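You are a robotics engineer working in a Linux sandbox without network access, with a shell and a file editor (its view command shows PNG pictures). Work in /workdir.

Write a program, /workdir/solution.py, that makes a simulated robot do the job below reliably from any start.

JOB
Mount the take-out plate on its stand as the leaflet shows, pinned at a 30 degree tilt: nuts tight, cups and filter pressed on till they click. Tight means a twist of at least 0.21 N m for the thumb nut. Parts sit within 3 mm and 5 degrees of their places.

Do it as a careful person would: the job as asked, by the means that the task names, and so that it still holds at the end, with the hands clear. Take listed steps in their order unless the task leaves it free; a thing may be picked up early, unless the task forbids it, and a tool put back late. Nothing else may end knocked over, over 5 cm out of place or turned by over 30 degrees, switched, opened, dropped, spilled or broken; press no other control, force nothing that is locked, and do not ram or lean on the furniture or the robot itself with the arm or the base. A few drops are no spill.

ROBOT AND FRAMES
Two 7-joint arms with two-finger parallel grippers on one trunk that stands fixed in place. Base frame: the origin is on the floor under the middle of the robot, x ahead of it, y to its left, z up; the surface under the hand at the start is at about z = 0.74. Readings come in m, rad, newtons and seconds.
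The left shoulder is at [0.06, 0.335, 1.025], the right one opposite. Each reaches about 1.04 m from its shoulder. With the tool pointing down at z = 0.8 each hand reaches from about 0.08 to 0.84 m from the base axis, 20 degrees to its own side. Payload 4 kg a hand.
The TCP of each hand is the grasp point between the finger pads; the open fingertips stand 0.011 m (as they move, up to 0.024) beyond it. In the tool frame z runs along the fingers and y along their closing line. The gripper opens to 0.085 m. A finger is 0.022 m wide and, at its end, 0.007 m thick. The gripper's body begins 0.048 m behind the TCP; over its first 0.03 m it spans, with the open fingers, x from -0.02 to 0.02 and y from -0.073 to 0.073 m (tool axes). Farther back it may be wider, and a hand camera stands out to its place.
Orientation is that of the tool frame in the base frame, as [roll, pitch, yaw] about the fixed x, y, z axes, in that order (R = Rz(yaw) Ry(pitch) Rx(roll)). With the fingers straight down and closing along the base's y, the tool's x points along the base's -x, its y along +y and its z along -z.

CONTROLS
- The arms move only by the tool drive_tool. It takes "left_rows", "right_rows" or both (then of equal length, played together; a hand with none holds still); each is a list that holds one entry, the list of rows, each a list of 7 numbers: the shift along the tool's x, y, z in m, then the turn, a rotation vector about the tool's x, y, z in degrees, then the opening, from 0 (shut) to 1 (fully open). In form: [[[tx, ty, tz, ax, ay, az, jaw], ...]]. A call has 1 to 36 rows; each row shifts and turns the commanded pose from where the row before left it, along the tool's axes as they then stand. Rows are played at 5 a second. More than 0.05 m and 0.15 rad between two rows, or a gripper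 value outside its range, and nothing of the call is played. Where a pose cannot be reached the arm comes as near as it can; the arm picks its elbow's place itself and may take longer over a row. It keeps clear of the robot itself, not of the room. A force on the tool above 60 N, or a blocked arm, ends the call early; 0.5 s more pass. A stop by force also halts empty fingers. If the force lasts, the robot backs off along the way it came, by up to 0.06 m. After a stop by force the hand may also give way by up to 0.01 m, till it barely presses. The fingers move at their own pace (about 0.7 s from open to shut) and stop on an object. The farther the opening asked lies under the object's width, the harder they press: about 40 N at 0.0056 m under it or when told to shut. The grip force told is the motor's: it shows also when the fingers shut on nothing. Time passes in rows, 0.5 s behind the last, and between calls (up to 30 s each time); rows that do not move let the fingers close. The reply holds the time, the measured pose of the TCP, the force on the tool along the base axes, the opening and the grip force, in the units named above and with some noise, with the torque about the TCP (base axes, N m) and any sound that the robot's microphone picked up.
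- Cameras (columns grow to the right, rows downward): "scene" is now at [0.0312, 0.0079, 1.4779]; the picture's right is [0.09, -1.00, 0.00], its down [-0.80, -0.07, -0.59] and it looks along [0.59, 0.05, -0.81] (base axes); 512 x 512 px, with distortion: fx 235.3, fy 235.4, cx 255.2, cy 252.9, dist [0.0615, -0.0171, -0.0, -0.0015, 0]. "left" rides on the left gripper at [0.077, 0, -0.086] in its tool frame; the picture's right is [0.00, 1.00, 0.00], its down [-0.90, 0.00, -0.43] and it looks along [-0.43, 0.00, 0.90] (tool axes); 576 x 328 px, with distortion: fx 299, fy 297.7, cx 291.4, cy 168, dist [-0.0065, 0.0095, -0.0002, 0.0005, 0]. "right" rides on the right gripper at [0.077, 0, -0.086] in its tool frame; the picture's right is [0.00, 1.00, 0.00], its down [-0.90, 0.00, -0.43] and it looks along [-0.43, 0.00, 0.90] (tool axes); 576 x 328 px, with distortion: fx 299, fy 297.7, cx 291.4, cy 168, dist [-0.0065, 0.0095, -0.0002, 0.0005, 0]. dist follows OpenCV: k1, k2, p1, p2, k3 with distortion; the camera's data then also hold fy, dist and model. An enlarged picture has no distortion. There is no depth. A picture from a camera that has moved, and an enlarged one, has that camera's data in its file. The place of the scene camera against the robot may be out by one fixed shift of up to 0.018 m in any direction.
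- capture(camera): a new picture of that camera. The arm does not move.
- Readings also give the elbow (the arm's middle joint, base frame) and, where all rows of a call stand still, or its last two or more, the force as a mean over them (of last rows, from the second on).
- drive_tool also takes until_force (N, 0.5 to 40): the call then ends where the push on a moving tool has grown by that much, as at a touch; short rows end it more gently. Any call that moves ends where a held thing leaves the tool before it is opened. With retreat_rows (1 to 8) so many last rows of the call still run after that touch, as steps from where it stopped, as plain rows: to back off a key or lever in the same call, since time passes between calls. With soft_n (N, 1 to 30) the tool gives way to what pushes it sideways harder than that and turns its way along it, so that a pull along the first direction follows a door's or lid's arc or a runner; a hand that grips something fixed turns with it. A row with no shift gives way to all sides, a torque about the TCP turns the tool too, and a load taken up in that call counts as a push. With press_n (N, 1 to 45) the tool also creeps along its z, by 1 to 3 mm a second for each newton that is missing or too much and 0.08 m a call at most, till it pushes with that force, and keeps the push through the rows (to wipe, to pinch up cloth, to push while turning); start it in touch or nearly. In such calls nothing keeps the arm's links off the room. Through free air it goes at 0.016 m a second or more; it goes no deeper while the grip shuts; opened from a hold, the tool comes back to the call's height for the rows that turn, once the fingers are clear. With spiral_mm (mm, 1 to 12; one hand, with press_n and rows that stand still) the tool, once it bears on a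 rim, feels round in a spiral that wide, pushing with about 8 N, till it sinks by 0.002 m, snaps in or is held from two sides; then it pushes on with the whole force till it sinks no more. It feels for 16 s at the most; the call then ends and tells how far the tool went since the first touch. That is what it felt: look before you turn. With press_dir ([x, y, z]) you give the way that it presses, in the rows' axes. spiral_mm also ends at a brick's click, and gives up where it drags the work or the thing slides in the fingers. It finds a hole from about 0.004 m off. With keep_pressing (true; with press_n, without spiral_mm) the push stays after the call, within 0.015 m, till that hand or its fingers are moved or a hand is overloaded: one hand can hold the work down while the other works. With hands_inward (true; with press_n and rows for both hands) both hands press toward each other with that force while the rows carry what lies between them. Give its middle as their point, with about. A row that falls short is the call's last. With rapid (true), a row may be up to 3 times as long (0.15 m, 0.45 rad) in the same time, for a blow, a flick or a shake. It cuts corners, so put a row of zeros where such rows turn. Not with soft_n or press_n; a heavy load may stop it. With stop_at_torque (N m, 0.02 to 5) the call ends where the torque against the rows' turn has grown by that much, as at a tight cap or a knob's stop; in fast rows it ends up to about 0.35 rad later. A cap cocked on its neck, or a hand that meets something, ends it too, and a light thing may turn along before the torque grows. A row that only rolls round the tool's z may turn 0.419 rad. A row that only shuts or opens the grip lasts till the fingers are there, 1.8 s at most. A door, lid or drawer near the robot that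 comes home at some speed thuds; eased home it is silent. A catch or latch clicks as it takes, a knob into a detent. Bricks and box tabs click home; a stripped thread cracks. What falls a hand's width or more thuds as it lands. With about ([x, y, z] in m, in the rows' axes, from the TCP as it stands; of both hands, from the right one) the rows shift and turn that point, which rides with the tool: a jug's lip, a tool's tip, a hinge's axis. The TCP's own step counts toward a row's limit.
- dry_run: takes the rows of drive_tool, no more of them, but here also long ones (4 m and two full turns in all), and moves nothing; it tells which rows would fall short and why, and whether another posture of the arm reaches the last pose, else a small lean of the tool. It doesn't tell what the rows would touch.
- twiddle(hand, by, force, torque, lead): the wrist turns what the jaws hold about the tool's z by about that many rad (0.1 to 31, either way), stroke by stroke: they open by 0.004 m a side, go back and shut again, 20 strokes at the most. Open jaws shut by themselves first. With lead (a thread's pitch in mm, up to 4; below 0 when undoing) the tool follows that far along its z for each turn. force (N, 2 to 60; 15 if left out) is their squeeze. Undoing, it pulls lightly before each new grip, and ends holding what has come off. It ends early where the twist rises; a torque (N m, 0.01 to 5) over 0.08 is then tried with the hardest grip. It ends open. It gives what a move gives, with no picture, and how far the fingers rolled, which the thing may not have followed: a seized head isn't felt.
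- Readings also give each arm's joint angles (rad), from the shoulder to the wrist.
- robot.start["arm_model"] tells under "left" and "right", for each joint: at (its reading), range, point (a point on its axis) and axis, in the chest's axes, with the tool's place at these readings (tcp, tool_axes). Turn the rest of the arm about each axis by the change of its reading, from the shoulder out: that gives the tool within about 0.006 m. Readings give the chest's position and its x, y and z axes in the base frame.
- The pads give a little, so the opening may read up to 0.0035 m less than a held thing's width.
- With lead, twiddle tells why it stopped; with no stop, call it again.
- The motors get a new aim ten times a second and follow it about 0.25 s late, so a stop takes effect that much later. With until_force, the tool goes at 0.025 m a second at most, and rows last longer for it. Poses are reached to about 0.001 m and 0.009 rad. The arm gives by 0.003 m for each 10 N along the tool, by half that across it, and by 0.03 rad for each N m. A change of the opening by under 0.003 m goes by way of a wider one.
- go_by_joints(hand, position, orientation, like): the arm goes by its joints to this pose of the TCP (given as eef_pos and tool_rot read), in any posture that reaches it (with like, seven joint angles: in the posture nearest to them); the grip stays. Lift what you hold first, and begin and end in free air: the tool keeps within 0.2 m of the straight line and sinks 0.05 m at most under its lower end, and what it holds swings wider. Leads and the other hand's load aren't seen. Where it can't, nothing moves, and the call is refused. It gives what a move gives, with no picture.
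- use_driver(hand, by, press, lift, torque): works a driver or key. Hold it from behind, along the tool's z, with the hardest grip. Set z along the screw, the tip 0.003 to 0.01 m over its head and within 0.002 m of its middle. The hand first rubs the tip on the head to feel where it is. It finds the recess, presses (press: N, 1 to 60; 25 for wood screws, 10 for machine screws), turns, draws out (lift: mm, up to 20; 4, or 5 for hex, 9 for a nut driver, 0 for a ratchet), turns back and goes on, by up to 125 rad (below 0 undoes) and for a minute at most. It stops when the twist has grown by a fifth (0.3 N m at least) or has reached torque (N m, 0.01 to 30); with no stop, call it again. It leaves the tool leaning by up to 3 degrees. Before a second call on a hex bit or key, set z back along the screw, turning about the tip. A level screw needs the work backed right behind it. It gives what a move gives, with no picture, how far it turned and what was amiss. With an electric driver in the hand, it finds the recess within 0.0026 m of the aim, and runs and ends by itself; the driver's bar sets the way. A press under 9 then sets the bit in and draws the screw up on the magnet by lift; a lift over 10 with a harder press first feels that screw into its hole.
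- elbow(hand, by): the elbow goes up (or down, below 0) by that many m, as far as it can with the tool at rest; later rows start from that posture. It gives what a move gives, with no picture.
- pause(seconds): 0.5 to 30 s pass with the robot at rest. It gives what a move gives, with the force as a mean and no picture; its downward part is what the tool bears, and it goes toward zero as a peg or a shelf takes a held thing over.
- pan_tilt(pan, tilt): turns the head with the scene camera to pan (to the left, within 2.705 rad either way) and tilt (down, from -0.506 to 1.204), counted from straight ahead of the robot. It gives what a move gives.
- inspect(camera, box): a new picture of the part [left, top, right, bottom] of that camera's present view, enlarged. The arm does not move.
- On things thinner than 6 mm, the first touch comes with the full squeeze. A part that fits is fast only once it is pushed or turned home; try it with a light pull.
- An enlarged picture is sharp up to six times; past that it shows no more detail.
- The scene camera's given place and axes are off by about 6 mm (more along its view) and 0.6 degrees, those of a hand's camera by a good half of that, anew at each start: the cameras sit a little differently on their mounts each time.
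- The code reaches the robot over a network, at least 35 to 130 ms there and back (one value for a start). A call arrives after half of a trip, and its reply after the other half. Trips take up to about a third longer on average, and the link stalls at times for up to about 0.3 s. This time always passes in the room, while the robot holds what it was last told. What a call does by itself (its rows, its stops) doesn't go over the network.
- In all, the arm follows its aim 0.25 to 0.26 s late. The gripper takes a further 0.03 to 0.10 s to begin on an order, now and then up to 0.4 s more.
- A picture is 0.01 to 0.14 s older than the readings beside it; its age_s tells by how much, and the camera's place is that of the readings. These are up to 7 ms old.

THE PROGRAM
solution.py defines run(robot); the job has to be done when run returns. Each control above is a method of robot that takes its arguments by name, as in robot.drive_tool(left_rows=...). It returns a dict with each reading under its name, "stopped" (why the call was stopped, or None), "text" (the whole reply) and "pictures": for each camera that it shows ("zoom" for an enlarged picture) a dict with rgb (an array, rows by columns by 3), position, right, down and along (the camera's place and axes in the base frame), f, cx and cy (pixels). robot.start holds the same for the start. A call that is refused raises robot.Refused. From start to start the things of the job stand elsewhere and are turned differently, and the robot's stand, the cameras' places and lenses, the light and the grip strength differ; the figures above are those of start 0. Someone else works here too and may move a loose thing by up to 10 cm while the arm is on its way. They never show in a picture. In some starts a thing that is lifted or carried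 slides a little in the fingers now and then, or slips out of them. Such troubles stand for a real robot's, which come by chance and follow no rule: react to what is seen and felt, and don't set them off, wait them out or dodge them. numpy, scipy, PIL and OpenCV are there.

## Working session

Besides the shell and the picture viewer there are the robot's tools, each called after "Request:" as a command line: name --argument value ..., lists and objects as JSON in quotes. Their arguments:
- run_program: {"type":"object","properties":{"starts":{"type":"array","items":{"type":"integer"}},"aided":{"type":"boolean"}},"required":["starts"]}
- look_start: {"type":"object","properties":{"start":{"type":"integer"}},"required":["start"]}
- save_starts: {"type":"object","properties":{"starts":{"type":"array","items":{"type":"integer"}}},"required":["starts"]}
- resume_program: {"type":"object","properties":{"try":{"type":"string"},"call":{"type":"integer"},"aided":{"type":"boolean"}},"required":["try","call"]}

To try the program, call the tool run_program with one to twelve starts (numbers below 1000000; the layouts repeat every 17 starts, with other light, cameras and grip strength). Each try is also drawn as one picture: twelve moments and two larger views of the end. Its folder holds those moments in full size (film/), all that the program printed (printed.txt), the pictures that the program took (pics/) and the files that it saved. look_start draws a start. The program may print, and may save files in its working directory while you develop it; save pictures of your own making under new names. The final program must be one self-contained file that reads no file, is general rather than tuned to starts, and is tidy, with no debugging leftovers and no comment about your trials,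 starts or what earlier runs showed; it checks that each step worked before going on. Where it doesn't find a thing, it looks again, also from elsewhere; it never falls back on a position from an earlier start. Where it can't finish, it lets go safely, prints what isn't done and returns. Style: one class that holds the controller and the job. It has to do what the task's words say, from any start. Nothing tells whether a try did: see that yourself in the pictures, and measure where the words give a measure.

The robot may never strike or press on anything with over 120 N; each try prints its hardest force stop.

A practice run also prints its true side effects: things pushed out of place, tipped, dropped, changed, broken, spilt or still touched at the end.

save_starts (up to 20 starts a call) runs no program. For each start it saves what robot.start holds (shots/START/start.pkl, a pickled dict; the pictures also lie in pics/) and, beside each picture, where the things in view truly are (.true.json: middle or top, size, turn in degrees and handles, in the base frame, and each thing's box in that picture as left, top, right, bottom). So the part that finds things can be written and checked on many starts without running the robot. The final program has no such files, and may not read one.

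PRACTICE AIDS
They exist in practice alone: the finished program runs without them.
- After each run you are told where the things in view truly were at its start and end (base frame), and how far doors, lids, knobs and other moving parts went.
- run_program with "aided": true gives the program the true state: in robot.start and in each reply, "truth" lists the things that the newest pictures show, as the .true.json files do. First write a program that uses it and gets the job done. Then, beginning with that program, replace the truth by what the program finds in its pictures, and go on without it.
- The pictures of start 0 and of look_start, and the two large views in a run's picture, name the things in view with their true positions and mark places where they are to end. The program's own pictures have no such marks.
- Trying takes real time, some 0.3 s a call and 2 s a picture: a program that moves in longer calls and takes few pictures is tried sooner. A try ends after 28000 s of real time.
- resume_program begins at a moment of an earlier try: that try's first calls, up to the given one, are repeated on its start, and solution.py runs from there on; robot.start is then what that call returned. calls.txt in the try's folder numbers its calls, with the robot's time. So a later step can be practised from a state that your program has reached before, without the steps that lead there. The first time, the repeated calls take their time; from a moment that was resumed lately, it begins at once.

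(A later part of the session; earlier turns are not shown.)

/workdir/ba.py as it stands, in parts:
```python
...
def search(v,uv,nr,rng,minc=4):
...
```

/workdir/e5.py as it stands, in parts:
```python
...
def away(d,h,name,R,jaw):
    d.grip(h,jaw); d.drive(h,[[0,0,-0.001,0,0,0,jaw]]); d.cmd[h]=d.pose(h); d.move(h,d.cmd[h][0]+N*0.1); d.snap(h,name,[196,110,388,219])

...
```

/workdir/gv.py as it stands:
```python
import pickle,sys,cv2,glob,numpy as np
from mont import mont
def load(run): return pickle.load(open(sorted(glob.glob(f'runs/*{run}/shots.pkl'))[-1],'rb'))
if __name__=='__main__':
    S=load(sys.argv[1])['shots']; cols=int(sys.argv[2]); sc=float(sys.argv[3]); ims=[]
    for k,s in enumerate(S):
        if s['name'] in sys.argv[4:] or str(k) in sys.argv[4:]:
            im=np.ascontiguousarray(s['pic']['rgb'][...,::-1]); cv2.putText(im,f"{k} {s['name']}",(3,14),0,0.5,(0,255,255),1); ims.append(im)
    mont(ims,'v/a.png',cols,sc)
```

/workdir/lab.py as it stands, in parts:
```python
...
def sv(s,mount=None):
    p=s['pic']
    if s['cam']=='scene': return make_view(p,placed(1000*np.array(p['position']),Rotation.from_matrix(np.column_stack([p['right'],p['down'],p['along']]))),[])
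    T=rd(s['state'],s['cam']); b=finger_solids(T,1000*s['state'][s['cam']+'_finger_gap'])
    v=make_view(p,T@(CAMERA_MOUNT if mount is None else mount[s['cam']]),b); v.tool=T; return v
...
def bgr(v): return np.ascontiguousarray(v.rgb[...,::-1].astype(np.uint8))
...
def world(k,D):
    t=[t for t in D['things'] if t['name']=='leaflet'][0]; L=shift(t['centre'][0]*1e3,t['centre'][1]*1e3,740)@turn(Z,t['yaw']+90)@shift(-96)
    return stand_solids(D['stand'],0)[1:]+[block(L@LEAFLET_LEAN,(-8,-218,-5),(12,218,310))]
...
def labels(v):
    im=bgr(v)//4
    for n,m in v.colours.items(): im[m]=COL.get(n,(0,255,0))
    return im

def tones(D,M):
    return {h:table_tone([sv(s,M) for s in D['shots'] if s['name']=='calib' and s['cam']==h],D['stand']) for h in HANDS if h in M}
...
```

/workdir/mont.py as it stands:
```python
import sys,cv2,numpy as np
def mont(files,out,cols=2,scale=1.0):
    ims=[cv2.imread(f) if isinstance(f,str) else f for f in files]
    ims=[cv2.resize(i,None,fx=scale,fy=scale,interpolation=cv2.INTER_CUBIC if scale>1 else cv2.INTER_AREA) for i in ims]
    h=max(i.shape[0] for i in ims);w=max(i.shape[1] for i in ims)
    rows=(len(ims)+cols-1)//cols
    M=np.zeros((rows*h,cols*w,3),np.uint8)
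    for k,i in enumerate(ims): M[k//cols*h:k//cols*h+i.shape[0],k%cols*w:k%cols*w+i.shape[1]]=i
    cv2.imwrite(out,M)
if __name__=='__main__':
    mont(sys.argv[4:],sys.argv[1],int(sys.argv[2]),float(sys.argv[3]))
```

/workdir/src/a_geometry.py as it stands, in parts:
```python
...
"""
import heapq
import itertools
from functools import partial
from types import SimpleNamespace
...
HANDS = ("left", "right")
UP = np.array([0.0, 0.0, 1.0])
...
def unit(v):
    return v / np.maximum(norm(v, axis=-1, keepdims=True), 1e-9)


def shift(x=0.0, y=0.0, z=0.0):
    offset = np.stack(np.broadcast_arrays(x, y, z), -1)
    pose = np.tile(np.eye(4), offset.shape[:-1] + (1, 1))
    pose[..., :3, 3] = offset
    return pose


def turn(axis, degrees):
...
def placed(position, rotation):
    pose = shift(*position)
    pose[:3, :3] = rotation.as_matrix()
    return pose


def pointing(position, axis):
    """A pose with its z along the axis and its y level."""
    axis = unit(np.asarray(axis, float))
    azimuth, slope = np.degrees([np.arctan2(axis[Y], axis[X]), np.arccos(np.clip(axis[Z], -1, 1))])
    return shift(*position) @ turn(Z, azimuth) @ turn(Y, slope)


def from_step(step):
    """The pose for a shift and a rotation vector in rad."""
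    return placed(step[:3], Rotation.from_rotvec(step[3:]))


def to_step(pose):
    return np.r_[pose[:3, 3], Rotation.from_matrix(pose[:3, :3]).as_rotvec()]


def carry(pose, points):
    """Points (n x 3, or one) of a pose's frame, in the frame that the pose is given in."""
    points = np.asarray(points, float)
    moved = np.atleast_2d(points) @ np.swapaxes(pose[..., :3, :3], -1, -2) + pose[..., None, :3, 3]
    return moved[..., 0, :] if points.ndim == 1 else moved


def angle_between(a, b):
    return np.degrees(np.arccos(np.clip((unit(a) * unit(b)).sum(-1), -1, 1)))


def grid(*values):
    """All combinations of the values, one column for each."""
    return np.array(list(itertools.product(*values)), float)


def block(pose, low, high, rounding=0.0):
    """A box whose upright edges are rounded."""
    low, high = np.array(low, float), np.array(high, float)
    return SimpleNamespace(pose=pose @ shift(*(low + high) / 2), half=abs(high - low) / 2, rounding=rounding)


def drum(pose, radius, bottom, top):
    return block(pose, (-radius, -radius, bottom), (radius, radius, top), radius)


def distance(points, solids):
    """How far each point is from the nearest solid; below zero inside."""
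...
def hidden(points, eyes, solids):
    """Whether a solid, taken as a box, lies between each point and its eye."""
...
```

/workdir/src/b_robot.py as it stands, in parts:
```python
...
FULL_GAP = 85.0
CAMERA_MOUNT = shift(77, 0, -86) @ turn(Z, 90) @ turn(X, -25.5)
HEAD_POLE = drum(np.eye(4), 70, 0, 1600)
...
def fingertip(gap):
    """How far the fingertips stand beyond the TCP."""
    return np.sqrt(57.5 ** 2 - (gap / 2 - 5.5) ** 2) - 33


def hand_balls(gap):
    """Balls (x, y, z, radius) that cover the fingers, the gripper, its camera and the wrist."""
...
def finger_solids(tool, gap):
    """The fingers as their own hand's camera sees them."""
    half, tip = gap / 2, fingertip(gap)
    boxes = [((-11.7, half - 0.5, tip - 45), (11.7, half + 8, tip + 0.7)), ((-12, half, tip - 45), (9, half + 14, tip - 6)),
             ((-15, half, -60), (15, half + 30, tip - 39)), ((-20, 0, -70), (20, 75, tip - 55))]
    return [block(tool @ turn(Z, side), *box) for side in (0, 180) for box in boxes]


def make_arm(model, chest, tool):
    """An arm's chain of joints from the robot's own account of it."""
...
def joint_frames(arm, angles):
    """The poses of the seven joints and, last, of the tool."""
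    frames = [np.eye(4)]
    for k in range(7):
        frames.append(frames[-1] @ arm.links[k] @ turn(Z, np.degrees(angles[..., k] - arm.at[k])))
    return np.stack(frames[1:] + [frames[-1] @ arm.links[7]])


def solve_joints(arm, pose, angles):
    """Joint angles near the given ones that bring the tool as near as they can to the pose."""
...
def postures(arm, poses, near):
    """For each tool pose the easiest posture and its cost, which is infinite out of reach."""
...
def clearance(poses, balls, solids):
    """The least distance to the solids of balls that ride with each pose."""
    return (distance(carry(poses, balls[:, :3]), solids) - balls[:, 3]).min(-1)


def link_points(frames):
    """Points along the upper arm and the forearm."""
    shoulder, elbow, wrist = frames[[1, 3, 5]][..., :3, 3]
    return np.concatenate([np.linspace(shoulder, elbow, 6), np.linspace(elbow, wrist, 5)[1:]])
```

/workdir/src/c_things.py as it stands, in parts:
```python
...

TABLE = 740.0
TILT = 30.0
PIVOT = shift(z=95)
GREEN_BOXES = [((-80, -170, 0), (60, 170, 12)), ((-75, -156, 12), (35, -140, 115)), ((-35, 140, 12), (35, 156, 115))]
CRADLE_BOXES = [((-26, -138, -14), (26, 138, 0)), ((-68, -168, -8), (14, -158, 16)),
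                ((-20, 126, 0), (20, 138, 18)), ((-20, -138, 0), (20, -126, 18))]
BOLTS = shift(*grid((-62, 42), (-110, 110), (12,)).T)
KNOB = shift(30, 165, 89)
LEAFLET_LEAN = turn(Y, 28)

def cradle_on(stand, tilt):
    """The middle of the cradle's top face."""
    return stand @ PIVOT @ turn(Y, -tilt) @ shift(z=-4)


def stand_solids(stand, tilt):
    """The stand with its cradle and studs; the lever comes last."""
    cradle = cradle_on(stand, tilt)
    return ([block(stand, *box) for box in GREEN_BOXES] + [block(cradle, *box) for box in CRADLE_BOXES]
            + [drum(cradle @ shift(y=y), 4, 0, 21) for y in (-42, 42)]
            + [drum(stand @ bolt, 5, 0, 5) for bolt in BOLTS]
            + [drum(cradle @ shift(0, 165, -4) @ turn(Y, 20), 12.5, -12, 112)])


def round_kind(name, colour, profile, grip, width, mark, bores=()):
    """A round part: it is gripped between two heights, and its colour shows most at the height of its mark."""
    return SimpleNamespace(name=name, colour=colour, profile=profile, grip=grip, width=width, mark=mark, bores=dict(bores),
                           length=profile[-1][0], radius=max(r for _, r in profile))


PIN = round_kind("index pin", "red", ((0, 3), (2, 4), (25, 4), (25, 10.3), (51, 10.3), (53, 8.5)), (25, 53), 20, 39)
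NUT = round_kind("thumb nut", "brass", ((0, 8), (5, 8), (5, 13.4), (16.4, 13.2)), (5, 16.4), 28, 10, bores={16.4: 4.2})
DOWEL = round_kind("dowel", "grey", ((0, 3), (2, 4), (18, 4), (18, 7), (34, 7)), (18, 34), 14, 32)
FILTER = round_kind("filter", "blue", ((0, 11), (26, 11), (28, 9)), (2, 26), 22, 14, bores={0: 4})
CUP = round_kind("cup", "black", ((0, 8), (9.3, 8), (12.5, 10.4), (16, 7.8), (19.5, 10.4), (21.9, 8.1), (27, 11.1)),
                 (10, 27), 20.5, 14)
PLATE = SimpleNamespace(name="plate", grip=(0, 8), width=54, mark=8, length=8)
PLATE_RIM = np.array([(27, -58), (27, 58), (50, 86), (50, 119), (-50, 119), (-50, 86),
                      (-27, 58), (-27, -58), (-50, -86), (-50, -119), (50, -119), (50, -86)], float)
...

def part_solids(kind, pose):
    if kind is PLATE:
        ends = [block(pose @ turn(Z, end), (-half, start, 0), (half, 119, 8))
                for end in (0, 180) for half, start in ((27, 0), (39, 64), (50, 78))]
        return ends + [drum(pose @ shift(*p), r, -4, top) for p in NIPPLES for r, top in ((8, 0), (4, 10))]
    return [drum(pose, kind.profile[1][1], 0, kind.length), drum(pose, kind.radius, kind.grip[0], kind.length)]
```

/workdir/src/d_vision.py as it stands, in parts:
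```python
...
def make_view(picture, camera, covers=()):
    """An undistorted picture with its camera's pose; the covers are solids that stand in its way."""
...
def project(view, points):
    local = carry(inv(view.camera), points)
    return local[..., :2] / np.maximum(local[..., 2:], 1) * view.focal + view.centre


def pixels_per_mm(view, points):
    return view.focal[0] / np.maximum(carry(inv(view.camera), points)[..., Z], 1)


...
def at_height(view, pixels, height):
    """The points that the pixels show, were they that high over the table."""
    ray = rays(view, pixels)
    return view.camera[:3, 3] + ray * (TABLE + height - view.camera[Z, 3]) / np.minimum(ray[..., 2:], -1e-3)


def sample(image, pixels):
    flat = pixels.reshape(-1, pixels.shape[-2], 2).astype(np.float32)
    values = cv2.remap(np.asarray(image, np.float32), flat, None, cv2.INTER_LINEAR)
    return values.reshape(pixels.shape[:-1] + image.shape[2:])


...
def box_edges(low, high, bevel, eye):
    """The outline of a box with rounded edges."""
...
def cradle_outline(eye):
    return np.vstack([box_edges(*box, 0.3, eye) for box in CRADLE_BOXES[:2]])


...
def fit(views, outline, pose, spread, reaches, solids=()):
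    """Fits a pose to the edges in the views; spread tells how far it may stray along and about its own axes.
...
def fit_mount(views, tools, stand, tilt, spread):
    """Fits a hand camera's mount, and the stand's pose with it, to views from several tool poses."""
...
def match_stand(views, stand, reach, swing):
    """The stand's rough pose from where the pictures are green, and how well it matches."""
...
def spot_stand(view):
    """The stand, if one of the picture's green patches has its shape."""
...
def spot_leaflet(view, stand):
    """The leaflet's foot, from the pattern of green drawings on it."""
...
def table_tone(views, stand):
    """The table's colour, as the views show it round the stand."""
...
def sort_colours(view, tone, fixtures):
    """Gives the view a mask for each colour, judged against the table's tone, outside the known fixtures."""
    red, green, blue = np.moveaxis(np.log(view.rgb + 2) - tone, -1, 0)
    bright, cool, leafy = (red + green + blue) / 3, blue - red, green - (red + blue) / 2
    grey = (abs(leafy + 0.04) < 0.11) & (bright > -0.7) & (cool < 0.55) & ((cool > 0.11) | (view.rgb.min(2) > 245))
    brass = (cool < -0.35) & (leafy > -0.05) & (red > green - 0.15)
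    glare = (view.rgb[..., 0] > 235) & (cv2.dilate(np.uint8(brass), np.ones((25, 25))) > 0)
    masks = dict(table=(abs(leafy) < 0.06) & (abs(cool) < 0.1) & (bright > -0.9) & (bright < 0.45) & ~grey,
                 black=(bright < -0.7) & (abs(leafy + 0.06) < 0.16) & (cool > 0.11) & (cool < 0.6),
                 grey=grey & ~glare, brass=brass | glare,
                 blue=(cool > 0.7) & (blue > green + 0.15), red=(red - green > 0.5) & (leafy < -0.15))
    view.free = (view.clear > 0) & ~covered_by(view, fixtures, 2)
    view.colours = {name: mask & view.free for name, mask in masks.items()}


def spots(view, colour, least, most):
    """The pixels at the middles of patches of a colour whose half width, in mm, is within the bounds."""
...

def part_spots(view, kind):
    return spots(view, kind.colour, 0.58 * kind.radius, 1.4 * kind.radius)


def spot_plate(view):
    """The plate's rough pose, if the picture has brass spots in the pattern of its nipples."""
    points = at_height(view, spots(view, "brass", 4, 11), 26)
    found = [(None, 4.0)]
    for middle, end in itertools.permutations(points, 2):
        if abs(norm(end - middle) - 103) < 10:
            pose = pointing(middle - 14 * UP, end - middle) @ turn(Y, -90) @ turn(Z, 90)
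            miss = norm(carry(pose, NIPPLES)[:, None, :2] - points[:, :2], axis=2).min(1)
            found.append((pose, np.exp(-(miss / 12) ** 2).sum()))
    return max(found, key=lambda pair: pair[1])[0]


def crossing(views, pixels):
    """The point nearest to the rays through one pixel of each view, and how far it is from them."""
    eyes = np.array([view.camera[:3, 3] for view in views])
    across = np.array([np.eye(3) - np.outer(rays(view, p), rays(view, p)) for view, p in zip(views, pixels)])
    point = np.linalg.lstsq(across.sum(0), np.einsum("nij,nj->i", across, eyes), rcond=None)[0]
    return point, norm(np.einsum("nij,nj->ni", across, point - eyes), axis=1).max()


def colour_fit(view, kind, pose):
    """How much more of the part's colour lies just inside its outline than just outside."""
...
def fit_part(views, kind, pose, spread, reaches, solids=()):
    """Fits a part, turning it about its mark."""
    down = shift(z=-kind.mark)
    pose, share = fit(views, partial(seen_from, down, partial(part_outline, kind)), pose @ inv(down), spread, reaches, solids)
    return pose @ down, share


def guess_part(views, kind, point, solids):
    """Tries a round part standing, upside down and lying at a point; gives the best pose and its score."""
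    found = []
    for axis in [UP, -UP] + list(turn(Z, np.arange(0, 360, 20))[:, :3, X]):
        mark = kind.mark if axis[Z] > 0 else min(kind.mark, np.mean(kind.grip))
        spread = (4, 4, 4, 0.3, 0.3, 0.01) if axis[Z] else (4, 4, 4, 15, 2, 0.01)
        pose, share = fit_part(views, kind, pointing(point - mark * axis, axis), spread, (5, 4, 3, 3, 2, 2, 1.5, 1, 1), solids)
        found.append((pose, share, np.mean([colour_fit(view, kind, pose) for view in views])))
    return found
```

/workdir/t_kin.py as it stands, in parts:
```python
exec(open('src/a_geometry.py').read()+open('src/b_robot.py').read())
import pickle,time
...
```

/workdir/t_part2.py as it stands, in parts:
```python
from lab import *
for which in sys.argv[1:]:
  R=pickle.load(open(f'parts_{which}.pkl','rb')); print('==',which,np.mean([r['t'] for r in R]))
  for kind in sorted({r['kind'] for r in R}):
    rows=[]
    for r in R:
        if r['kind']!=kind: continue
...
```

View /workdir/v/zoom.png

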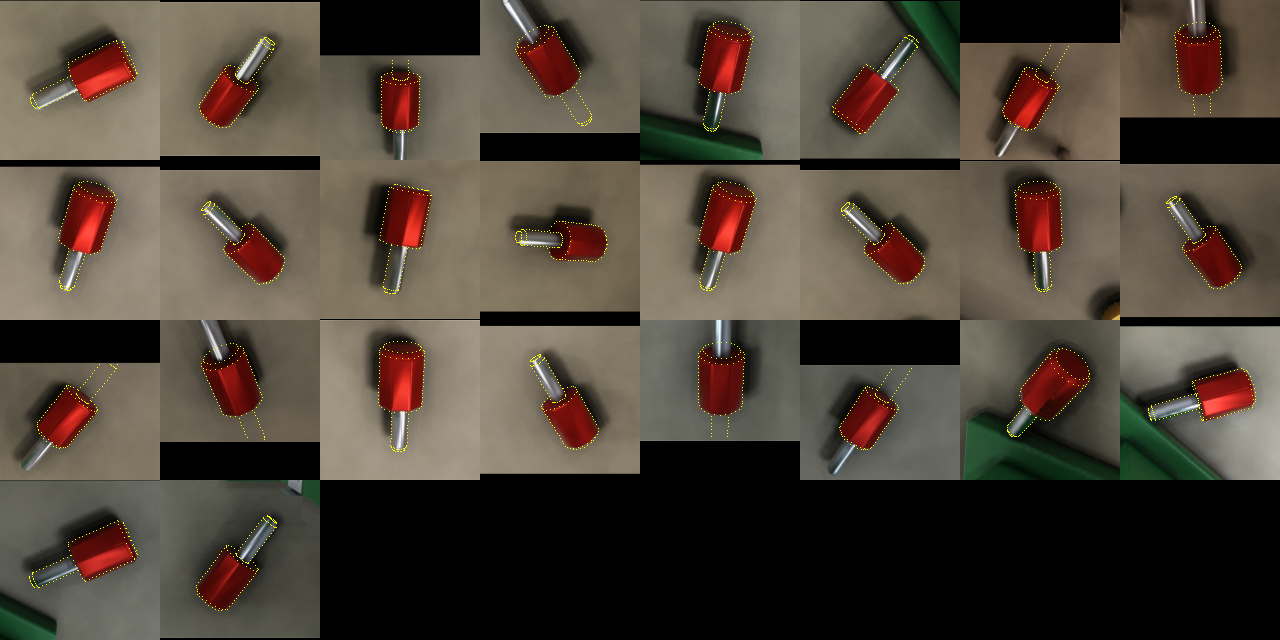

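```bash
cd /workdir; python - <<'E'
s=open('src/d_vision.py').read()
a=s.index('def guess_part')
s=s[:a]+'''def part_score(views, kind, pose, share):
    """How well a pose explains the views: edges found, the part's colour, and no table where it would lie."""
    spine = carry(pose, np.linspace(3, kind.length - 3, 12)[:, None] * UP)
    bare = np.mean([sample(view.colours["table"], project(view, spine)) for view in views])
    return share + np.mean([colour_fit(view, kind, pose) for view in views]) - bare * (abs(pose[Z, Z]) < 0.7)


def guess_part(views, kind, point, solids):
    """Tries a round part standing, upside down and lying at a point; gives the best pose and its score."""
    found = []
    for axis in [UP, -UP] + list(turn(Z, np.arange(0, 360, 20))[:, :3, X]):
        mark = kind.mark if axis[Z] > 0 else min(kind.mark, np.mean(kind.grip))
        spread = (4, 4, 4, 0.3, 0.3, 0.01) if axis[Z] else (4, 4, 4, 15, 2, 0.01)
        pose, share = fit_part(views, kind, pointing(point - mark * axis, axis), spread, (5, 4, 3, 3, 2, 2, 1.5, 1, 1), solids)
        found.append((pose, share, part_score(views, kind, pose, 0)))
    return found


'''
open('src/d_vision.py','w').write(s)
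s=open('src/c_things.py').read()
s=s.replace("(25, 10.3), (51, 10.3), (53, 8.5))","(25, 10.3), (53, 10.3))")
open('src/c_things.py','w').write(s)
E
cat > t_x.py <<'E'
from lab import *
M=pickle.load(open('mounts.pkl','rb')); ims=[]
for k,c in ((0,(614,-265,748)),(4,(584,-405,748))):
    D=load(f'01[01]_start{k}'); W=world(k,D); TN=tones(D,M[k])
    for s in D['shots']:
        if s['name']=='look' and norm(np.array(s['thing']['centre'])*1e3-c)<3:
            v=sv(s,M[k]); sort_colours(v,TN[s['cam']],W); print(part_spots(v,NUT)); ims+=[bgr(v)[128:208,250:330],labels(v)[128:208,250:330]]
mont(ims,'v/a.png',8,2)
E
python t_x.py; (python t_part.py look pin cup > /tmp/l.txt &  python t_part.py zoom pin cup > /tmp/z.txt; wait); grep none /tmp/l.txt /tmp/z.txt | head -20; python t_part2.py look zoom | grep -v "\] 0 \["
```

```text
[]
[[286.76 170.8 ]]
[]
[[295.64 172.33]]
== look 0.637231058993582
   ! 13 [ 865. -382.  750.] 90 [-1.19  5.57  9.52  1.82  0.23  0.24  0.    0.08  0.09  1.69] 88
   ! 16 [707. 223. 750.] 90 [-0.44  0.17  1.75  0.23  0.56  0.18  0.34 -0.01  0.34  0.33] 88
cup 46
  mean [-0.12  0.1   1.48  0.09  0.55  0.19  0.32 -0.04  0.28  0.3 ]
  std  [0.48 0.87 1.37 0.29 0.08 0.11 0.07 0.08 0.09 0.29]
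  min  [-1.31 -0.54 -0.56 -0.29  0.23  0.02  0.   -0.19  0.09  0.01]
   ! 1 [ 435. -260.  750.] 90 [ 1.   -0.5  -1.92 -0.15  0.26  0.38 -0.01  0.02  0.08  0.1 ] 180
   ! 11 [ 457. -185.  750.] 90 [ 0.79 -1.9   0.57 -1.6   0.19  0.16 -0.07 -0.2  -0.19  0.23] 180
   ! 13 [ 310. -596.  750.] 90 [ 0.23 -0.43 -0.36  2.71  0.23  0.38 -0.07  0.08  0.06  0.53] 0
   ! 16 [ 530. -211.  750.] 90 [ 0.83 -0.77 -1.7   4.7   0.32  0.39  0.05  0.25  0.38  0.52] 0
index pin 13
  mean [ 0.41 -0.76 -0.74  0.36  0.32  0.36  0.05  0.07  0.18  0.3 ]
  std  [0.29 0.51 0.79 1.74 0.06 0.07 0.07 0.12 0.15 0.22]
  min  [ 0.06 -1.9  -1.92 -1.72  0.19  0.16 -0.07 -0.2  -0.19  0.06]
== zoom 0.7946340512421172
   ! 13 [ 865. -382.  750.] 90 [-2.13  5.74 10.62  0.68  0.25  0.3   0.03  0.06  0.11  1.81] 89
cup 46
  mean [-0.16  0.11  1.3   0.07  0.66  0.67  0.41  0.29  0.7   0.25]
  std  [0.52 0.88 1.55 0.15 0.09 0.1  0.08 0.07 0.13 0.3 ]
  min  [-2.13 -0.61 -0.67 -0.09  0.25  0.3   0.03  0.06  0.11  0.01]
   ! 0 [ 507. -297.  750.] 90 [ 1.08 -1.04 -1.52  3.06  0.34  0.38  0.05  0.16  0.34  0.56] 180
   ! 4 [ 439. -222.  750.] 90 [-0.21 -0.44 -1.82  0.67  0.37  0.57 -0.01  0.17  0.16  0.23] 87
   ! 11 [ 457. -185.  750.] 90 [-1.65  1.05 -0.04  2.57  0.26  0.42 -0.12  0.13  0.06  0.18] 90
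index pin 13
  mean [ 0.13 -0.56 -0.62  0.62  0.45  0.52  0.09  0.19  0.35  0.23]
  std  [0.71 0.59 0.65 1.24 0.12 0.07 0.11 0.08 0.15 0.2 ]
  min  [-1.65 -1.24 -1.82 -0.77  0.26  0.38 -0.12  0.12  0.06  0.01]
```

View /workdir/v/a.png

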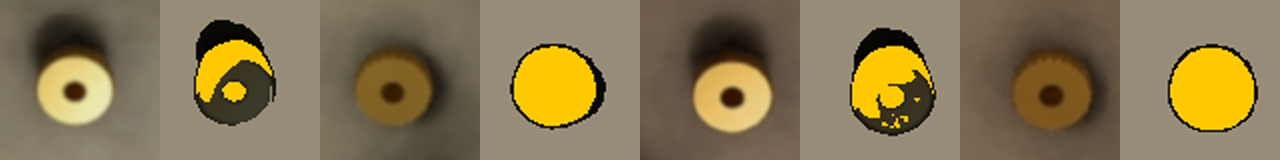

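View /workdir/v/zoom.png

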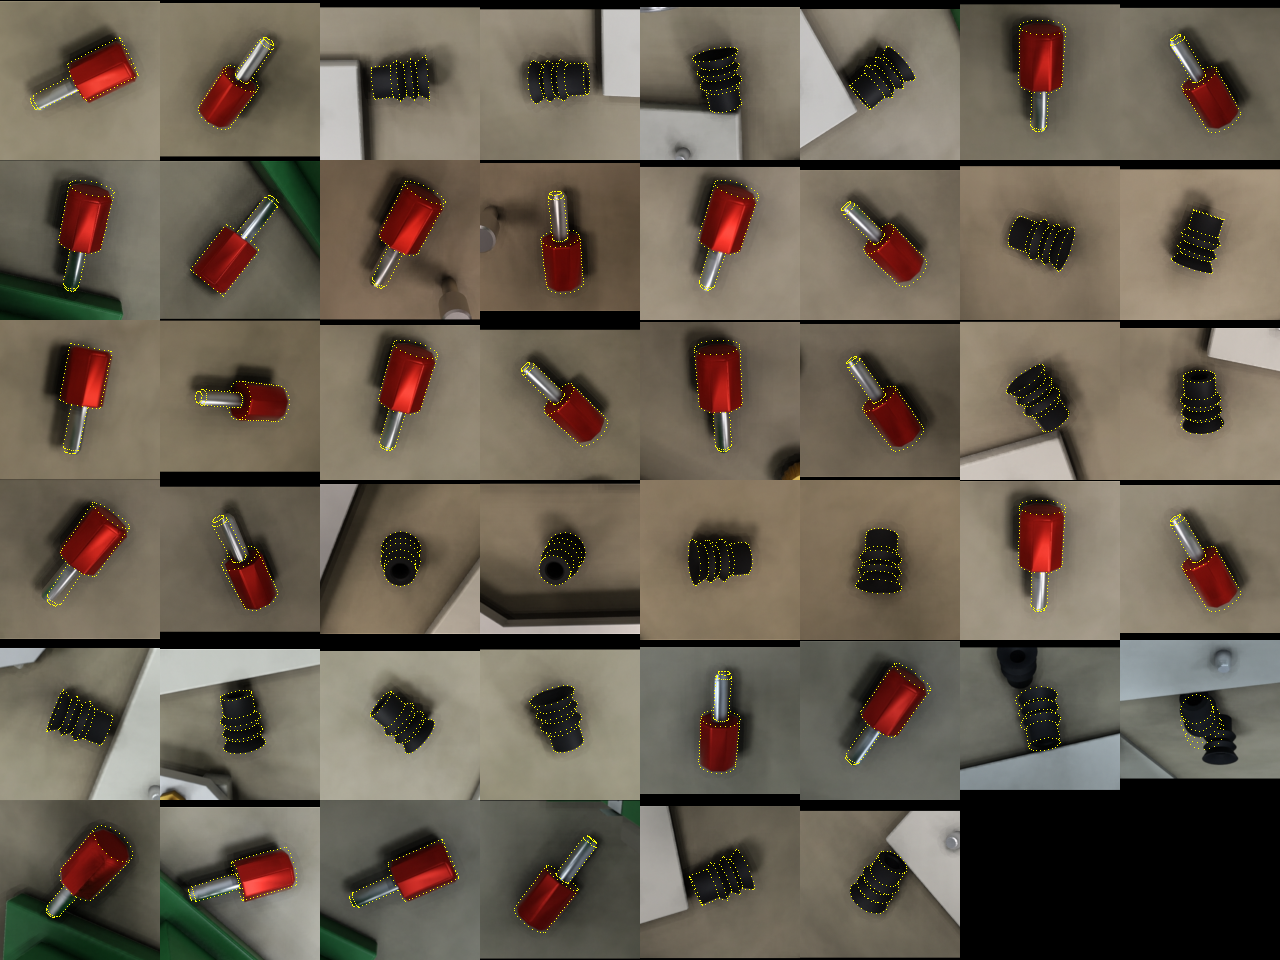

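```bash
cd /workdir; cat > t_x.py <<'E'
from lab import *
S=pickle.load(open('runs/007_start0/shots.pkl','rb'))
for s in S[:8]:
    R=s['poses'][s['cam']][1]; print(s['box'],s['rgb'].shape,round(s['f'],1),s.get('fy'),round(s['cx'],1),round(s['cy'],1),R.T@s['along'],R.T@s['right'])
M=pickle.load(open('mounts.pkl','rb')); R=[r for r in pickle.load(open('parts_zoom.pkl','rb')) if r['kind']=='index pin']; data=[]
for r in R:
    k=r['k']; D=load(f'01[01]_start{k}'); V=[sv(s,M[k]) for s in D['shots'] if s['name']=='zoom' and 'pin' in s['thing']['name']]
    data.append((V,max(r['F'],key=lambda f:f[1]+f[2])[0],r['c']))
for rr,ch,L in ((10.3,2,53),(9.7,2,53),(9.4,2,53),(10,2,53),(9.7,1,53),(9.7,3,53),(9.7,0.01,52),(9.7,0.01,51),(9.7,2,52)):
    PIN.profile=((0,3),(2,4),(25,4),(25,rr),(L-ch,rr),(L,rr-ch)); o=[]
    for V,P,c in data:
        P,sh=fit_part(V,PIN,P,(4,4,4,15,1,.01),(4,3,2,2,1.5,1,1)); o.append(np.r_[sh,carry(inv(P),c)-(0,0,26.5),angle_between(P[:3,2],UP)-90])
    print(rr,ch,L,np.mean(o,0),np.std(o,0))
E
python t_x.py
```

```text
[196, 160, 388, 269] (326, 576, 3) 890.1 None 286.3 23.7 [-0.43  0.    0.9 ] [ 0.  1. -0.]
[196, 160, 388, 269] (326, 576, 3) 890.1 None 286.3 23.7 [-0.43  0.    0.9 ] [ 0.  1. -0.]
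[196, 160, 388, 269] (326, 576, 3) 890.1 None 286.3 23.7 [-0.43  0.    0.9 ] [ 0.  1. -0.]
[196, 160, 388, 269] (326, 576, 3) 890.1 None 286.3 23.7 [-0.43  0.    0.9 ] [0. 1. 0.]
[196, 160, 388, 269] (326, 576, 3) 890.1 None 286.3 23.7 [-0.43 -0.    0.9 ] [0. 1. 0.]
[196, 160, 388, 269] (326, 576, 3) 890.1 None 286.3 23.7 [-0.43  0.    0.9 ] [ 0.  1. -0.]
[196, 110, 388, 219] (326, 576, 3) 890.7 None 286.3 173.5 [-0.43  0.    0.9 ] [ 0.  1. -0.]
[196, 160, 388, 269] (326, 576, 3) 890.1 None 286.3 23.7 [-0.43  0.    0.9 ] [ 0.  1. -0.]
10.3 2 53 [ 0.51 -0.28 -0.21 -0.63  0.55] [0.06 0.59 0.58 0.31 1.26]
9.7 2 53 [ 0.45  0.03 -0.3  -0.64  0.41] [0.06 0.71 0.81 0.28 1.36]
9.4 2 53 [ 0.42  0.15 -0.37 -0.67  0.39] [0.05 0.74 0.89 0.28 1.35]
10 2 53 [ 0.48 -0.1  -0.25 -0.62  0.46] [0.06 0.66 0.7  0.29 1.37]
9.7 1 53 [ 0.43 -0.36 -0.22 -0.5   0.81] [0.05 0.74 0.84 0.36 1.46]
9.7 3 53 [ 0.44  0.17 -0.28 -0.88  0.53] [0.05 0.76 0.85 0.28 1.38]
9.7 0.01 52 [ 0.46 -0.54 -0.25 -0.73  1.37] [0.04 0.77 0.74 0.33 0.97]
9.7 0.01 51 [ 0.46 -0.4  -0.27 -1.18  0.73] [0.05 0.78 0.73 0.37 0.95]
9.7 2 52 [ 0.47  0.13 -0.28 -1.14  0.11] [0.05 0.77 0.82 0.25 1.25]
```

```bash
cd /workdir; python - <<'E'
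s=open('src/c_things.py').read()
s=s.replace("(25, 10.3), (53, 10.3))","(25, 10.5), (51.5, 10.5), (53, 9))")
s=s.replace('''KNOB = shift(30, 165, 89)
''','''LEVER = shift(0, 165, -4) @ turn(Y, 20)
KNOB = LEVER @ shift(z=90)
''').replace("[drum(cradle @ shift(0, 165, -4) @ turn(Y, 20), 12.5, -12, 112)]","[drum(cradle @ LEVER, 12.5, -12, 108)]")
s=s.replace("TABLE = 740.0\n","TABLE = 740.0\nSUPPORTS = TABLE + np.array([0, 10])\n")
s=s.replace('PLATE = SimpleNamespace(name="plate", grip=(0, 8), width=54, mark=8, length=8)','PLATE = SimpleNamespace(name="plate", colour="grey", width=54, mark=8, length=8, radius=130)')
s=s.replace('''

def part_solids''','''PLATE_BALLS = np.vstack([grid((-45, 0, 45), (-114, -88, 88, 114), (4,), (7,)), grid((-23, 23), (-55, 0, 55), (4,), (5,))])


def seat(kind, pose, stroke, name):
    """A part's place on the cradle; the part can first touch it a stroke away."""
    return SimpleNamespace(kind=kind, pose=pose, stroke=stroke, name=name)


SIDES = (("left", 1), ("right", -1))
SEATS = ([seat(PIN, shift(-55, -143, 4) @ turn(X, 90), 25, "index pin"), seat(PLATE, np.eye(4), 21, "plate")]
         + [seat(NUT, shift(0, 42 * y, 8), 13, f"{side} thumb nut") for side, y in SIDES]
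         + [seat(DOWEL, shift(0, 73 * y, -10), 18, f"{side} dowel") for side, y in SIDES]
         + [seat(FILTER, shift(0, 0, 12), 10, "filter")]
         + [seat(CUP, shift(x, 103 * y, 12), 10, f"{row} {side} cup")
            for side, y in SIDES for row, x in (("middle", 0), ("rear", 35), ("front", -35))])
KINDS = (PIN, PLATE, NUT, DOWEL, FILTER, CUP)


def part_solids''')
s=s.rstrip()+'''


def part_balls(kind, pose):
    balls = PLATE_BALLS if kind is PLATE else np.array([(0, 0, z, r) for z, r in kind.profile])
    return np.c_[carry(pose, balls[:, :3]), balls[:, 3]]


def holds(kind):
    """Ways to hold a part: the tool's poses in its frame, how far they lean from its axis, and their costs."""
    if kind is PLATE:
        return turn(Z, [90]) @ turn(Y, 180) @ shift(z=-1 - fingertip(kind.width)), np.zeros(1), np.zeros(1)
    lean, bite, aside = grid(range(-150, 151, 15), (4, 6, 8), (-4, 0, 4)).T
    poses = shift(z=np.mean(kind.grip)) @ turn(Y, 180 - lean) @ shift(aside, 0, bite - fingertip(kind.width))
    return poses, abs(lean), (8 - bite) / 4 + abs(aside) / np.where(lean == 0, 0.1, 8)


'''
open('src/c_things.py','w').write(s)

s=open('src/d_vision.py').read()
s=s.replace("glare = (view.rgb[..., 0] > 235) & (cv2","glare = (bright > 0.4) & (cool < 0.1) & (leafy > -0.02) & (cv2")
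s=s.replace('''    return np.vstack([box_edges(*box, 0.3, eye) for box in CRADLE_BOXES[:2]])
''','''    return np.vstack([box_edges(*box, 0.3, eye) for box in CRADLE_BOXES[:2]])
''')
s=s.replace('''def part_spots(view, kind):
    return spots(view, kind.colour, 0.58 * kind.radius, 1.4 * kind.radius)


''','')
s=s.replace('''def crossing(''','''def part_spots(view, kind):
    if kind is PLATE:
        pose = spot_plate(view)
        return np.zeros((0, 2)) if pose is None else project(view, carry(pose, [(0, 0, PLATE.mark)]))
    return spots(view, kind.colour, 0.58 * kind.radius, 1.4 * kind.radius)


def spot_tilt(views, stand):
    """The cradle's tilt, and the share of its edges that were found."""
    outline, found = partial(seen_from, shift(z=-4), cradle_outline), []
    for guess in range(-6, 70, 6):
        pose, share = fit(views, outline, stand @ PIVOT @ turn(Y, -guess), (0.01, 0.01, 0.01, 0.01, 4, 0.01),
                          (4, 3, 2, 1.5, 1), stand_solids(stand, guess))
        found.append((-np.degrees(to_step(inv(stand) @ pose)[3 + Y]), share))
    return max(found, key=lambda pair: pair[1])


def crossing(''')
a=s.index('def part_score')
s=s[:a]+'''def settle(views, kind, pose, solids, rise=4.0, rock=0.3):
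    """Fits a loose part that may rise and rock by so much; also scores how well the pose explains the views."""
    upward = abs(pose[Z, :3])
    spread = np.r_[4 * (1 - upward) + rise * upward, 15 * upward + rock * (1 - upward)]
    if kind is PLATE:
        pose, share = fit_part(views, kind, pose, spread, (8, 6, 4, 3, 2, 1.5, 1, 1), solids)
        return pose, 2.2 * share
    pose, share = fit_part(views, kind, pose, np.r_[spread[:5], 0.01], (5, 4, 3, 3, 2, 2, 1.5, 1, 1), solids)
    spine = carry(pose, np.linspace(3, kind.length - 3, 12)[:, None] * UP)
    bare = np.mean([sample(view.colours["table"], project(view, spine)) for view in views]) * (upward[Z] < 0.7)
    return pose, share + np.mean([colour_fit(view, kind, pose) for view in views]) - bare


def guess_part(views, kind, point, solids):
    """Tries a round part standing, upside down and lying at a point; gives the best pose and its score."""
    found = []
    for axis in [UP, -UP] + list(turn(Z, np.arange(0, 360, 20))[:, :3, X]):
        mark = kind.mark if axis[Z] > 0 else min(kind.mark, np.mean(kind.grip))
        found.append(settle(views, kind, pointing(point - mark * axis, axis), solids))
    pose, score = max(found, key=lambda pair: pair[1] + 0.02 * pair[0][Z, Z])
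    propped = settle(views, kind, pose, solids, rock=15)
    if propped[1] > score + 0.15:
        return propped
    lowest = min(carry(pose, [(0, 0, 0), (0, 0, kind.length)])[:, Z]) - kind.width / 2 * abs(pose[Z, X])
    sink = min(lowest - SUPPORTS, key=abs)
    return shift(z=-sink * (abs(sink) < 3.5)) @ pose, score


'''
open('src/d_vision.py','w').write(s)
E
grep -n "" src/c_things.py | sed -n 1,16p
```

```text
1:# ---------------------------------------------------------------- the things of the job
2:
3:TABLE = 740.0
4:SUPPORTS = TABLE + np.array([0, 10])
5:TILT = 30.0
6:PIVOT = shift(z=95)
7:GREEN_BOXES = [((-80, -170, 0), (60, 170, 12)), ((-75, -156, 12), (35, -140, 115)), ((-35, 140, 12), (35, 156, 115))]
8:CRADLE_BOXES = [((-26, -138, -14), (26, 138, 0)), ((-68, -168, -8), (14, -158, 16)),
9:                ((-20, 126, 0), (20, 138, 18)), ((-20, -138, 0), (20, -126, 18))]
10:BOLTS = shift(*grid((-62, 42), (-110, 110), (12,)).T)
11:LEVER = shift(0, 165, -4) @ turn(Y, 20)
12:KNOB = LEVER @ shift(z=90)
13:LEAFLET_LEAN = turn(Y, 28)
14:
15:
16:def cradle_on(stand, tilt):
```

```bash
cd /workdir; cat > src/e_motion.py <<'E'
# ---------------------------------------------------------------- the controller and the job

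TRIES = 6
CLUTTER = 40.0
CELLS = grid(range(-230, 381, 10), range(-650, 651, 10), (0,)).reshape(-1, 131, 3)
SURVEY = np.vstack([grid((-90, 140), (-520, -300, 300, 520), (0,)), grid((-130, 130), (0,), (0,))])


class Job:
    """One arm works at a time, while the other waits to its side. A RuntimeError is a setback."""

    def __init__(self, robot):
        self.robot, self.state, self.lenses = robot, robot.start, robot.start["pictures"]
        chest = placed(1000 * np.array(self.state["chest position"]),
                       Rotation.from_matrix(np.transpose(self.state["chest axes"])))
        self.arms = {hand: make_arm(self.state["arm_model"][hand], chest, self.tool(hand)) for hand in HANDS}
        self.mounts, self.tones = {}, {}
        self.hand, self.aim, self.opening = HANDS[0], self.tool(HANDS[0]), FULL_GAP
        self.held, self.way_out, self.clicked = None, None, False
        self.stand, self.tilt, self.leaflet = None, 0.0, None
        self.sightings, self.done, self.bare = [], [], np.zeros(CELLS.shape[:2], np.uint8)
        self.attempt, self.dice = 0, np.random.default_rng(0)

    # ------------------------------------------------------------ readings and plain moves

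    def tool(self, hand=None):
        hand = hand or self.hand
        return placed(1000 * np.array(self.state[hand + "_eef_pos"]),
                      Rotation.from_euler("xyz", self.state[hand + "_tool_rot"]))

    def angles(self, hand=None):
        return np.array(self.state[(hand or self.hand) + "_joint angles"])

    def gap(self):
        return 1000 * self.state[self.hand + "_finger_gap"]

    def command(self, control, **arguments):
        """Calls a control that moves the robot, and tells why it stopped, if it did."""
        try:
            self.state = getattr(self.robot, control)(**arguments)
        except self.robot.Refused as refusal:
            raise RuntimeError(f"the robot refused a move ({refusal})") from refusal
        self.clicked |= bool(re.search(r"heard:.*(click|snap)", self.state["text"]))
        return self.state["stopped"]

    def drive(self, steps, **options):
        rows = [[*map(float, step[:3] / 1000), *map(float, np.degrees(step[3:])), float(self.opening / FULL_GAP)]
                for step in steps]
        return self.command("drive_tool", **{self.hand + "_rows": [rows]}, **options)

    def open_to(self, gap):
        if gap != self.opening:
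            self.opening = min(gap, FULL_GAP)
            self.drive(np.zeros((1, 6)))

    def follow(self, poses, **options):
        poses = [self.aim, *poses]
        stopped = self.drive([to_step(inv(a) @ b) for a, b in zip(poses, poses[1:])], **options)
        self.aim = self.tool() if stopped else poses[-1]
        return stopped

    def slide(self, pose, stride, **options):
        """Goes straight to a pose, in rows of about a stride."""
        step = to_step(inv(self.aim) @ pose)
        count = min(int(max(norm(step[:3]) / stride, norm(step[3:]) / 0.1)) + 1, 36)
        return self.follow([self.aim @ from_step(step * (k + 1) / count) for k in range(count)], **options)

    def go(self, pose, angles=None):
        """One move by the joints; without angles, in the posture that the arm has."""
        if angles is None:
            angles = solve_joints(self.arms[self.hand], pose, self.angles())
        yaw = np.arctan2(pose[Y, X], pose[X, X])
        rest = turn(Z, -np.degrees(yaw)) @ pose
        orientation = [np.arctan2(-rest[Y, Z], rest[Y, Y]), np.arctan2(-rest[Z, X], rest[X, X]), yaw]
        stopped = self.command("go_by_joints", hand=self.hand, position=(pose[:3, 3] / 1000).tolist(),
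                               orientation=[float(a) for a in orientation], like=angles.tolist())
        self.aim = self.tool() if stopped else pose
        if stopped or norm(self.tool()[:3, 3] - pose[:3, 3]) > 10:
            raise RuntimeError(f"the arm did not arrive ({stopped})")

    # ------------------------------------------------------------ moves through the room

    def place_of(self, seat):
        return cradle_on(self.stand, self.tilt) @ seat.pose

    def fixtures(self):
        """The stand with all that is mounted on it, and the leaflet; the stand's base comes first."""
        solids = stand_solids(self.stand, self.tilt)
        for seat in self.done:
            solids += part_solids(seat.kind, self.place_of(seat))
        if self.leaflet is not None:
            solids.append(block(self.leaflet @ LEAFLET_LEAN, (-20, -220, -10), (12, 220, 310)))
        return solids

    def room(self, floor=0.0):
        """The table, raised by floor, the head's pole, the wall and the leaflet's prop."""
        solids = [block(np.eye(4), (-3000, -3000, 0), (3000, 3000, TABLE + floor)), HEAD_POLE]
        if self.stand is not None:
            solids.append(block(self.stand, (420, -2000, 0), (900, 2000, 2000)))
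        if self.leaflet is not None:
            solids.append(block(self.leaflet @ LEAFLET_LEAN, (-20, -220, -10), (170, 220, 310)))
        return solids

    def solids(self, floor=0.0):
        return self.room(floor) + ([] if self.stand is None else self.fixtures())

    def other_arm(self, hand):
        other = HANDS[hand == HANDS[0]]
        frames = joint_frames(self.arms[other], self.angles(other))
        return [drum(shift(*p), 70, -70, 70) for p in link_points(frames)] + [drum(frames[7], 115, -320, 35)]

    def room_along(self, first, last, solids):
        """The least clearance of the arm and its load on the straight way between two postures."""
        frames = joint_frames(self.arms[self.hand], np.linspace(first, last, int(abs(last - first).max() / 0.02) + 2))
        balls = hand_balls(self.gap())
        if self.held:
            balls = np.vstack([balls, part_balls(self.held.kind, self.held.pose)])
        return min(clearance(frames[7], balls, solids).min(), distance(link_points(frames), solids).min() - 65)

    def route(self, goal):
        """Postures that lead to the goal clear of everything known."""
        arm, start, solids = self.arms[self.hand], self.angles(), self.solids(CLUTTER) + self.other_arm(self.hand)
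        nodes = [start, goal]
        for angles in (start, goal, (start + goal) / 2):
            tool = joint_frames(arm, angles)[7]
            inward = unit((arm.shoulder - tool[:3, 3]) * (1, 1, 0))
            for away in (70 * UP, -70 * tool[:3, Z], 160 * UP + 40 * inward, 260 * UP + 140 * inward):
                nodes.append(solve_joints(arm, shift(*away) @ tool, angles))
        room = [self.room_along(node, node, solids) for node in nodes]
        queue, reached = [(0.0, True, [0])], set()
        while queue:
            cost, checked, way = heapq.heappop(queue)
            here = way[-1]
            if here in reached:
                continue
            if not checked:
                least = self.room_along(nodes[way[-2]], nodes[here], solids)
                if least > min(12, room[way[-2]] - 2, room[here] - 2):
                    tight = max(0, 15 - least) / 4 * norm(nodes[here] - nodes[way[-2]])
                    heapq.heappush(queue, (cost + tight, True, way))
            elif here == 1:
                return [nodes[k] for k in way[1:]]
            else:
                reached.add(here)
                for k, node in enumerate(nodes):
                    if k == 1 or room[k] > 4:
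                        heapq.heappush(queue, (cost + 0.5 + norm(node - nodes[here]), False, way + [k]))
        raise RuntimeError("there is no clear way for the arm")

    def travel(self, pose, angles):
        """Goes to a pose in legs so short that the robot keeps to the way that was checked."""
        arm, legs = self.arms[self.hand], self.route(angles)
        while legs:
            tools = joint_frames(arm, np.linspace(self.angles(), legs[0], 15))[7]
            path = tools[:, :3, 3]
            if (norm(path - np.linspace(path[0], path[-1], 15), axis=1).max() > 150
                    or path[:, Z].min() < path[[0, -1], Z].min() - 30):
                legs.insert(0, (self.angles() + legs[0]) / 2)
            else:
                self.go(tools[-1] if len(legs) > 1 else pose, legs.pop(0))

    def hover(self, tool, way):
        """Goes to the start of the way in to a tool pose, in the posture that suits that pose."""
        arm, above = self.arms[self.hand], shift(*way) @ tool
        self.travel(above, solve_joints(arm, above, postures(arm, tool[None], self.angles())[0][0]))

    def back_off(self):
        """Leaves the work along the way that the hand came."""
        way, self.way_out = self.way_out, None
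        if way is not None:
            self.go(shift(*way) @ self.tool())

    def park(self):
        arm = self.arms[self.hand]
        side = np.sign(arm.shoulder[Y])
        poses = shift(*arm.shoulder + (130, 340 * side, 115)) @ turn(Z, np.arange(0, 360, 30)) @ turn(Y, 180)
        angles, cost = self.effort(self.hand, poses)
        if norm(self.tool()[:3, 3] - poses[0, :3, 3]) > 20:
            self.travel(poses[cost.argmin()], angles[cost.argmin()])

    def use(self, hand):
        if hand != self.hand:
            self.park()
            self.hand, self.aim = hand, self.tool(hand)
            self.opening = min(self.gap(), FULL_GAP)

    def effort(self, hand, tools):
        """Postures for tool poses and their costs; after a setback chance has a say, so that other ways are tried."""
        angles, cost = postures(self.arms[hand], tools, self.angles(hand))
        cost[distance(link_points(joint_frames(self.arms[hand], angles)), self.room(CLUTTER)).min(0) < 80] = np.inf
        return angles, cost + 0.4 * self.attempt * self.dice.random(len(cost))

E
cat > src/f_looking.py <<'E'
    # ------------------------------------------------------------ looking

    def camera(self):
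        return self.tool() @ self.mounts.get(self.hand, CAMERA_MOUNT)

    def develop(self, picture):
        view = make_view(picture, self.camera(), finger_solids(self.tool(), self.gap()))
        if self.hand in self.tones:
            sort_colours(view, self.tones[self.hand], self.fixtures()[1:])
        return view

    def frame(self):
        """All that the working hand's camera shows."""
        view = self.develop(self.robot.capture(camera=self.hand)["pictures"][self.hand])
        if self.hand in self.tones and not self.held:
            self.take_stock(view)
        return view

    def zoom(self, kind, point):
        """A picture enlarged to suit a part at a point."""
        if kind is PLATE:
            return self.frame()
        lens, (x, y, z) = self.lenses[self.hand], carry(inv(self.camera()), point)
        size = np.array(np.shape(lens["rgb"])[1::-1])
        half = size / 2 * min((kind.length + 45) * lens["f"] / z / size[1], 0.6)
        middle = np.clip(np.array([x, y]) * lens["f"] / z + (lens["cx"], lens["cy"]), half, size - half)
        box = [round(float(edge)) for edge in np.r_[middle - half, middle + half]]
        return self.develop(self.robot.inspect(camera=self.hand, box=box)["pictures"]["zoom"])

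    def viewpoint(self, hand, target, reach, slope, unlike):
        """The cost, hand, tool pose and posture of the best view of a point, other than the given views."""
        azimuth, slopes, roll = grid(range(0, 360, 30), (10, 25, 38, 50, 62), range(0, 360, 30)).T
        cameras = shift(*target) @ turn(Z, azimuth) @ turn(Y, 180 - slopes) @ turn(Z, roll) @ shift(z=-reach)
        tools = cameras @ inv(CAMERA_MOUNT)
        angles, cost = self.effort(hand, tools)
        cost += abs(slopes - slope) / 25 + angle_between(tools[:, :3, Z], -UP) / 120 + 0.8 * (hand != self.hand)
        cost += 6 * hidden(target + 14 * grid((-1, 1), (-1, 1), (0,))[:, None], cameras[:, :3, 3], self.fixtures()).mean(0)
        for view in unlike:
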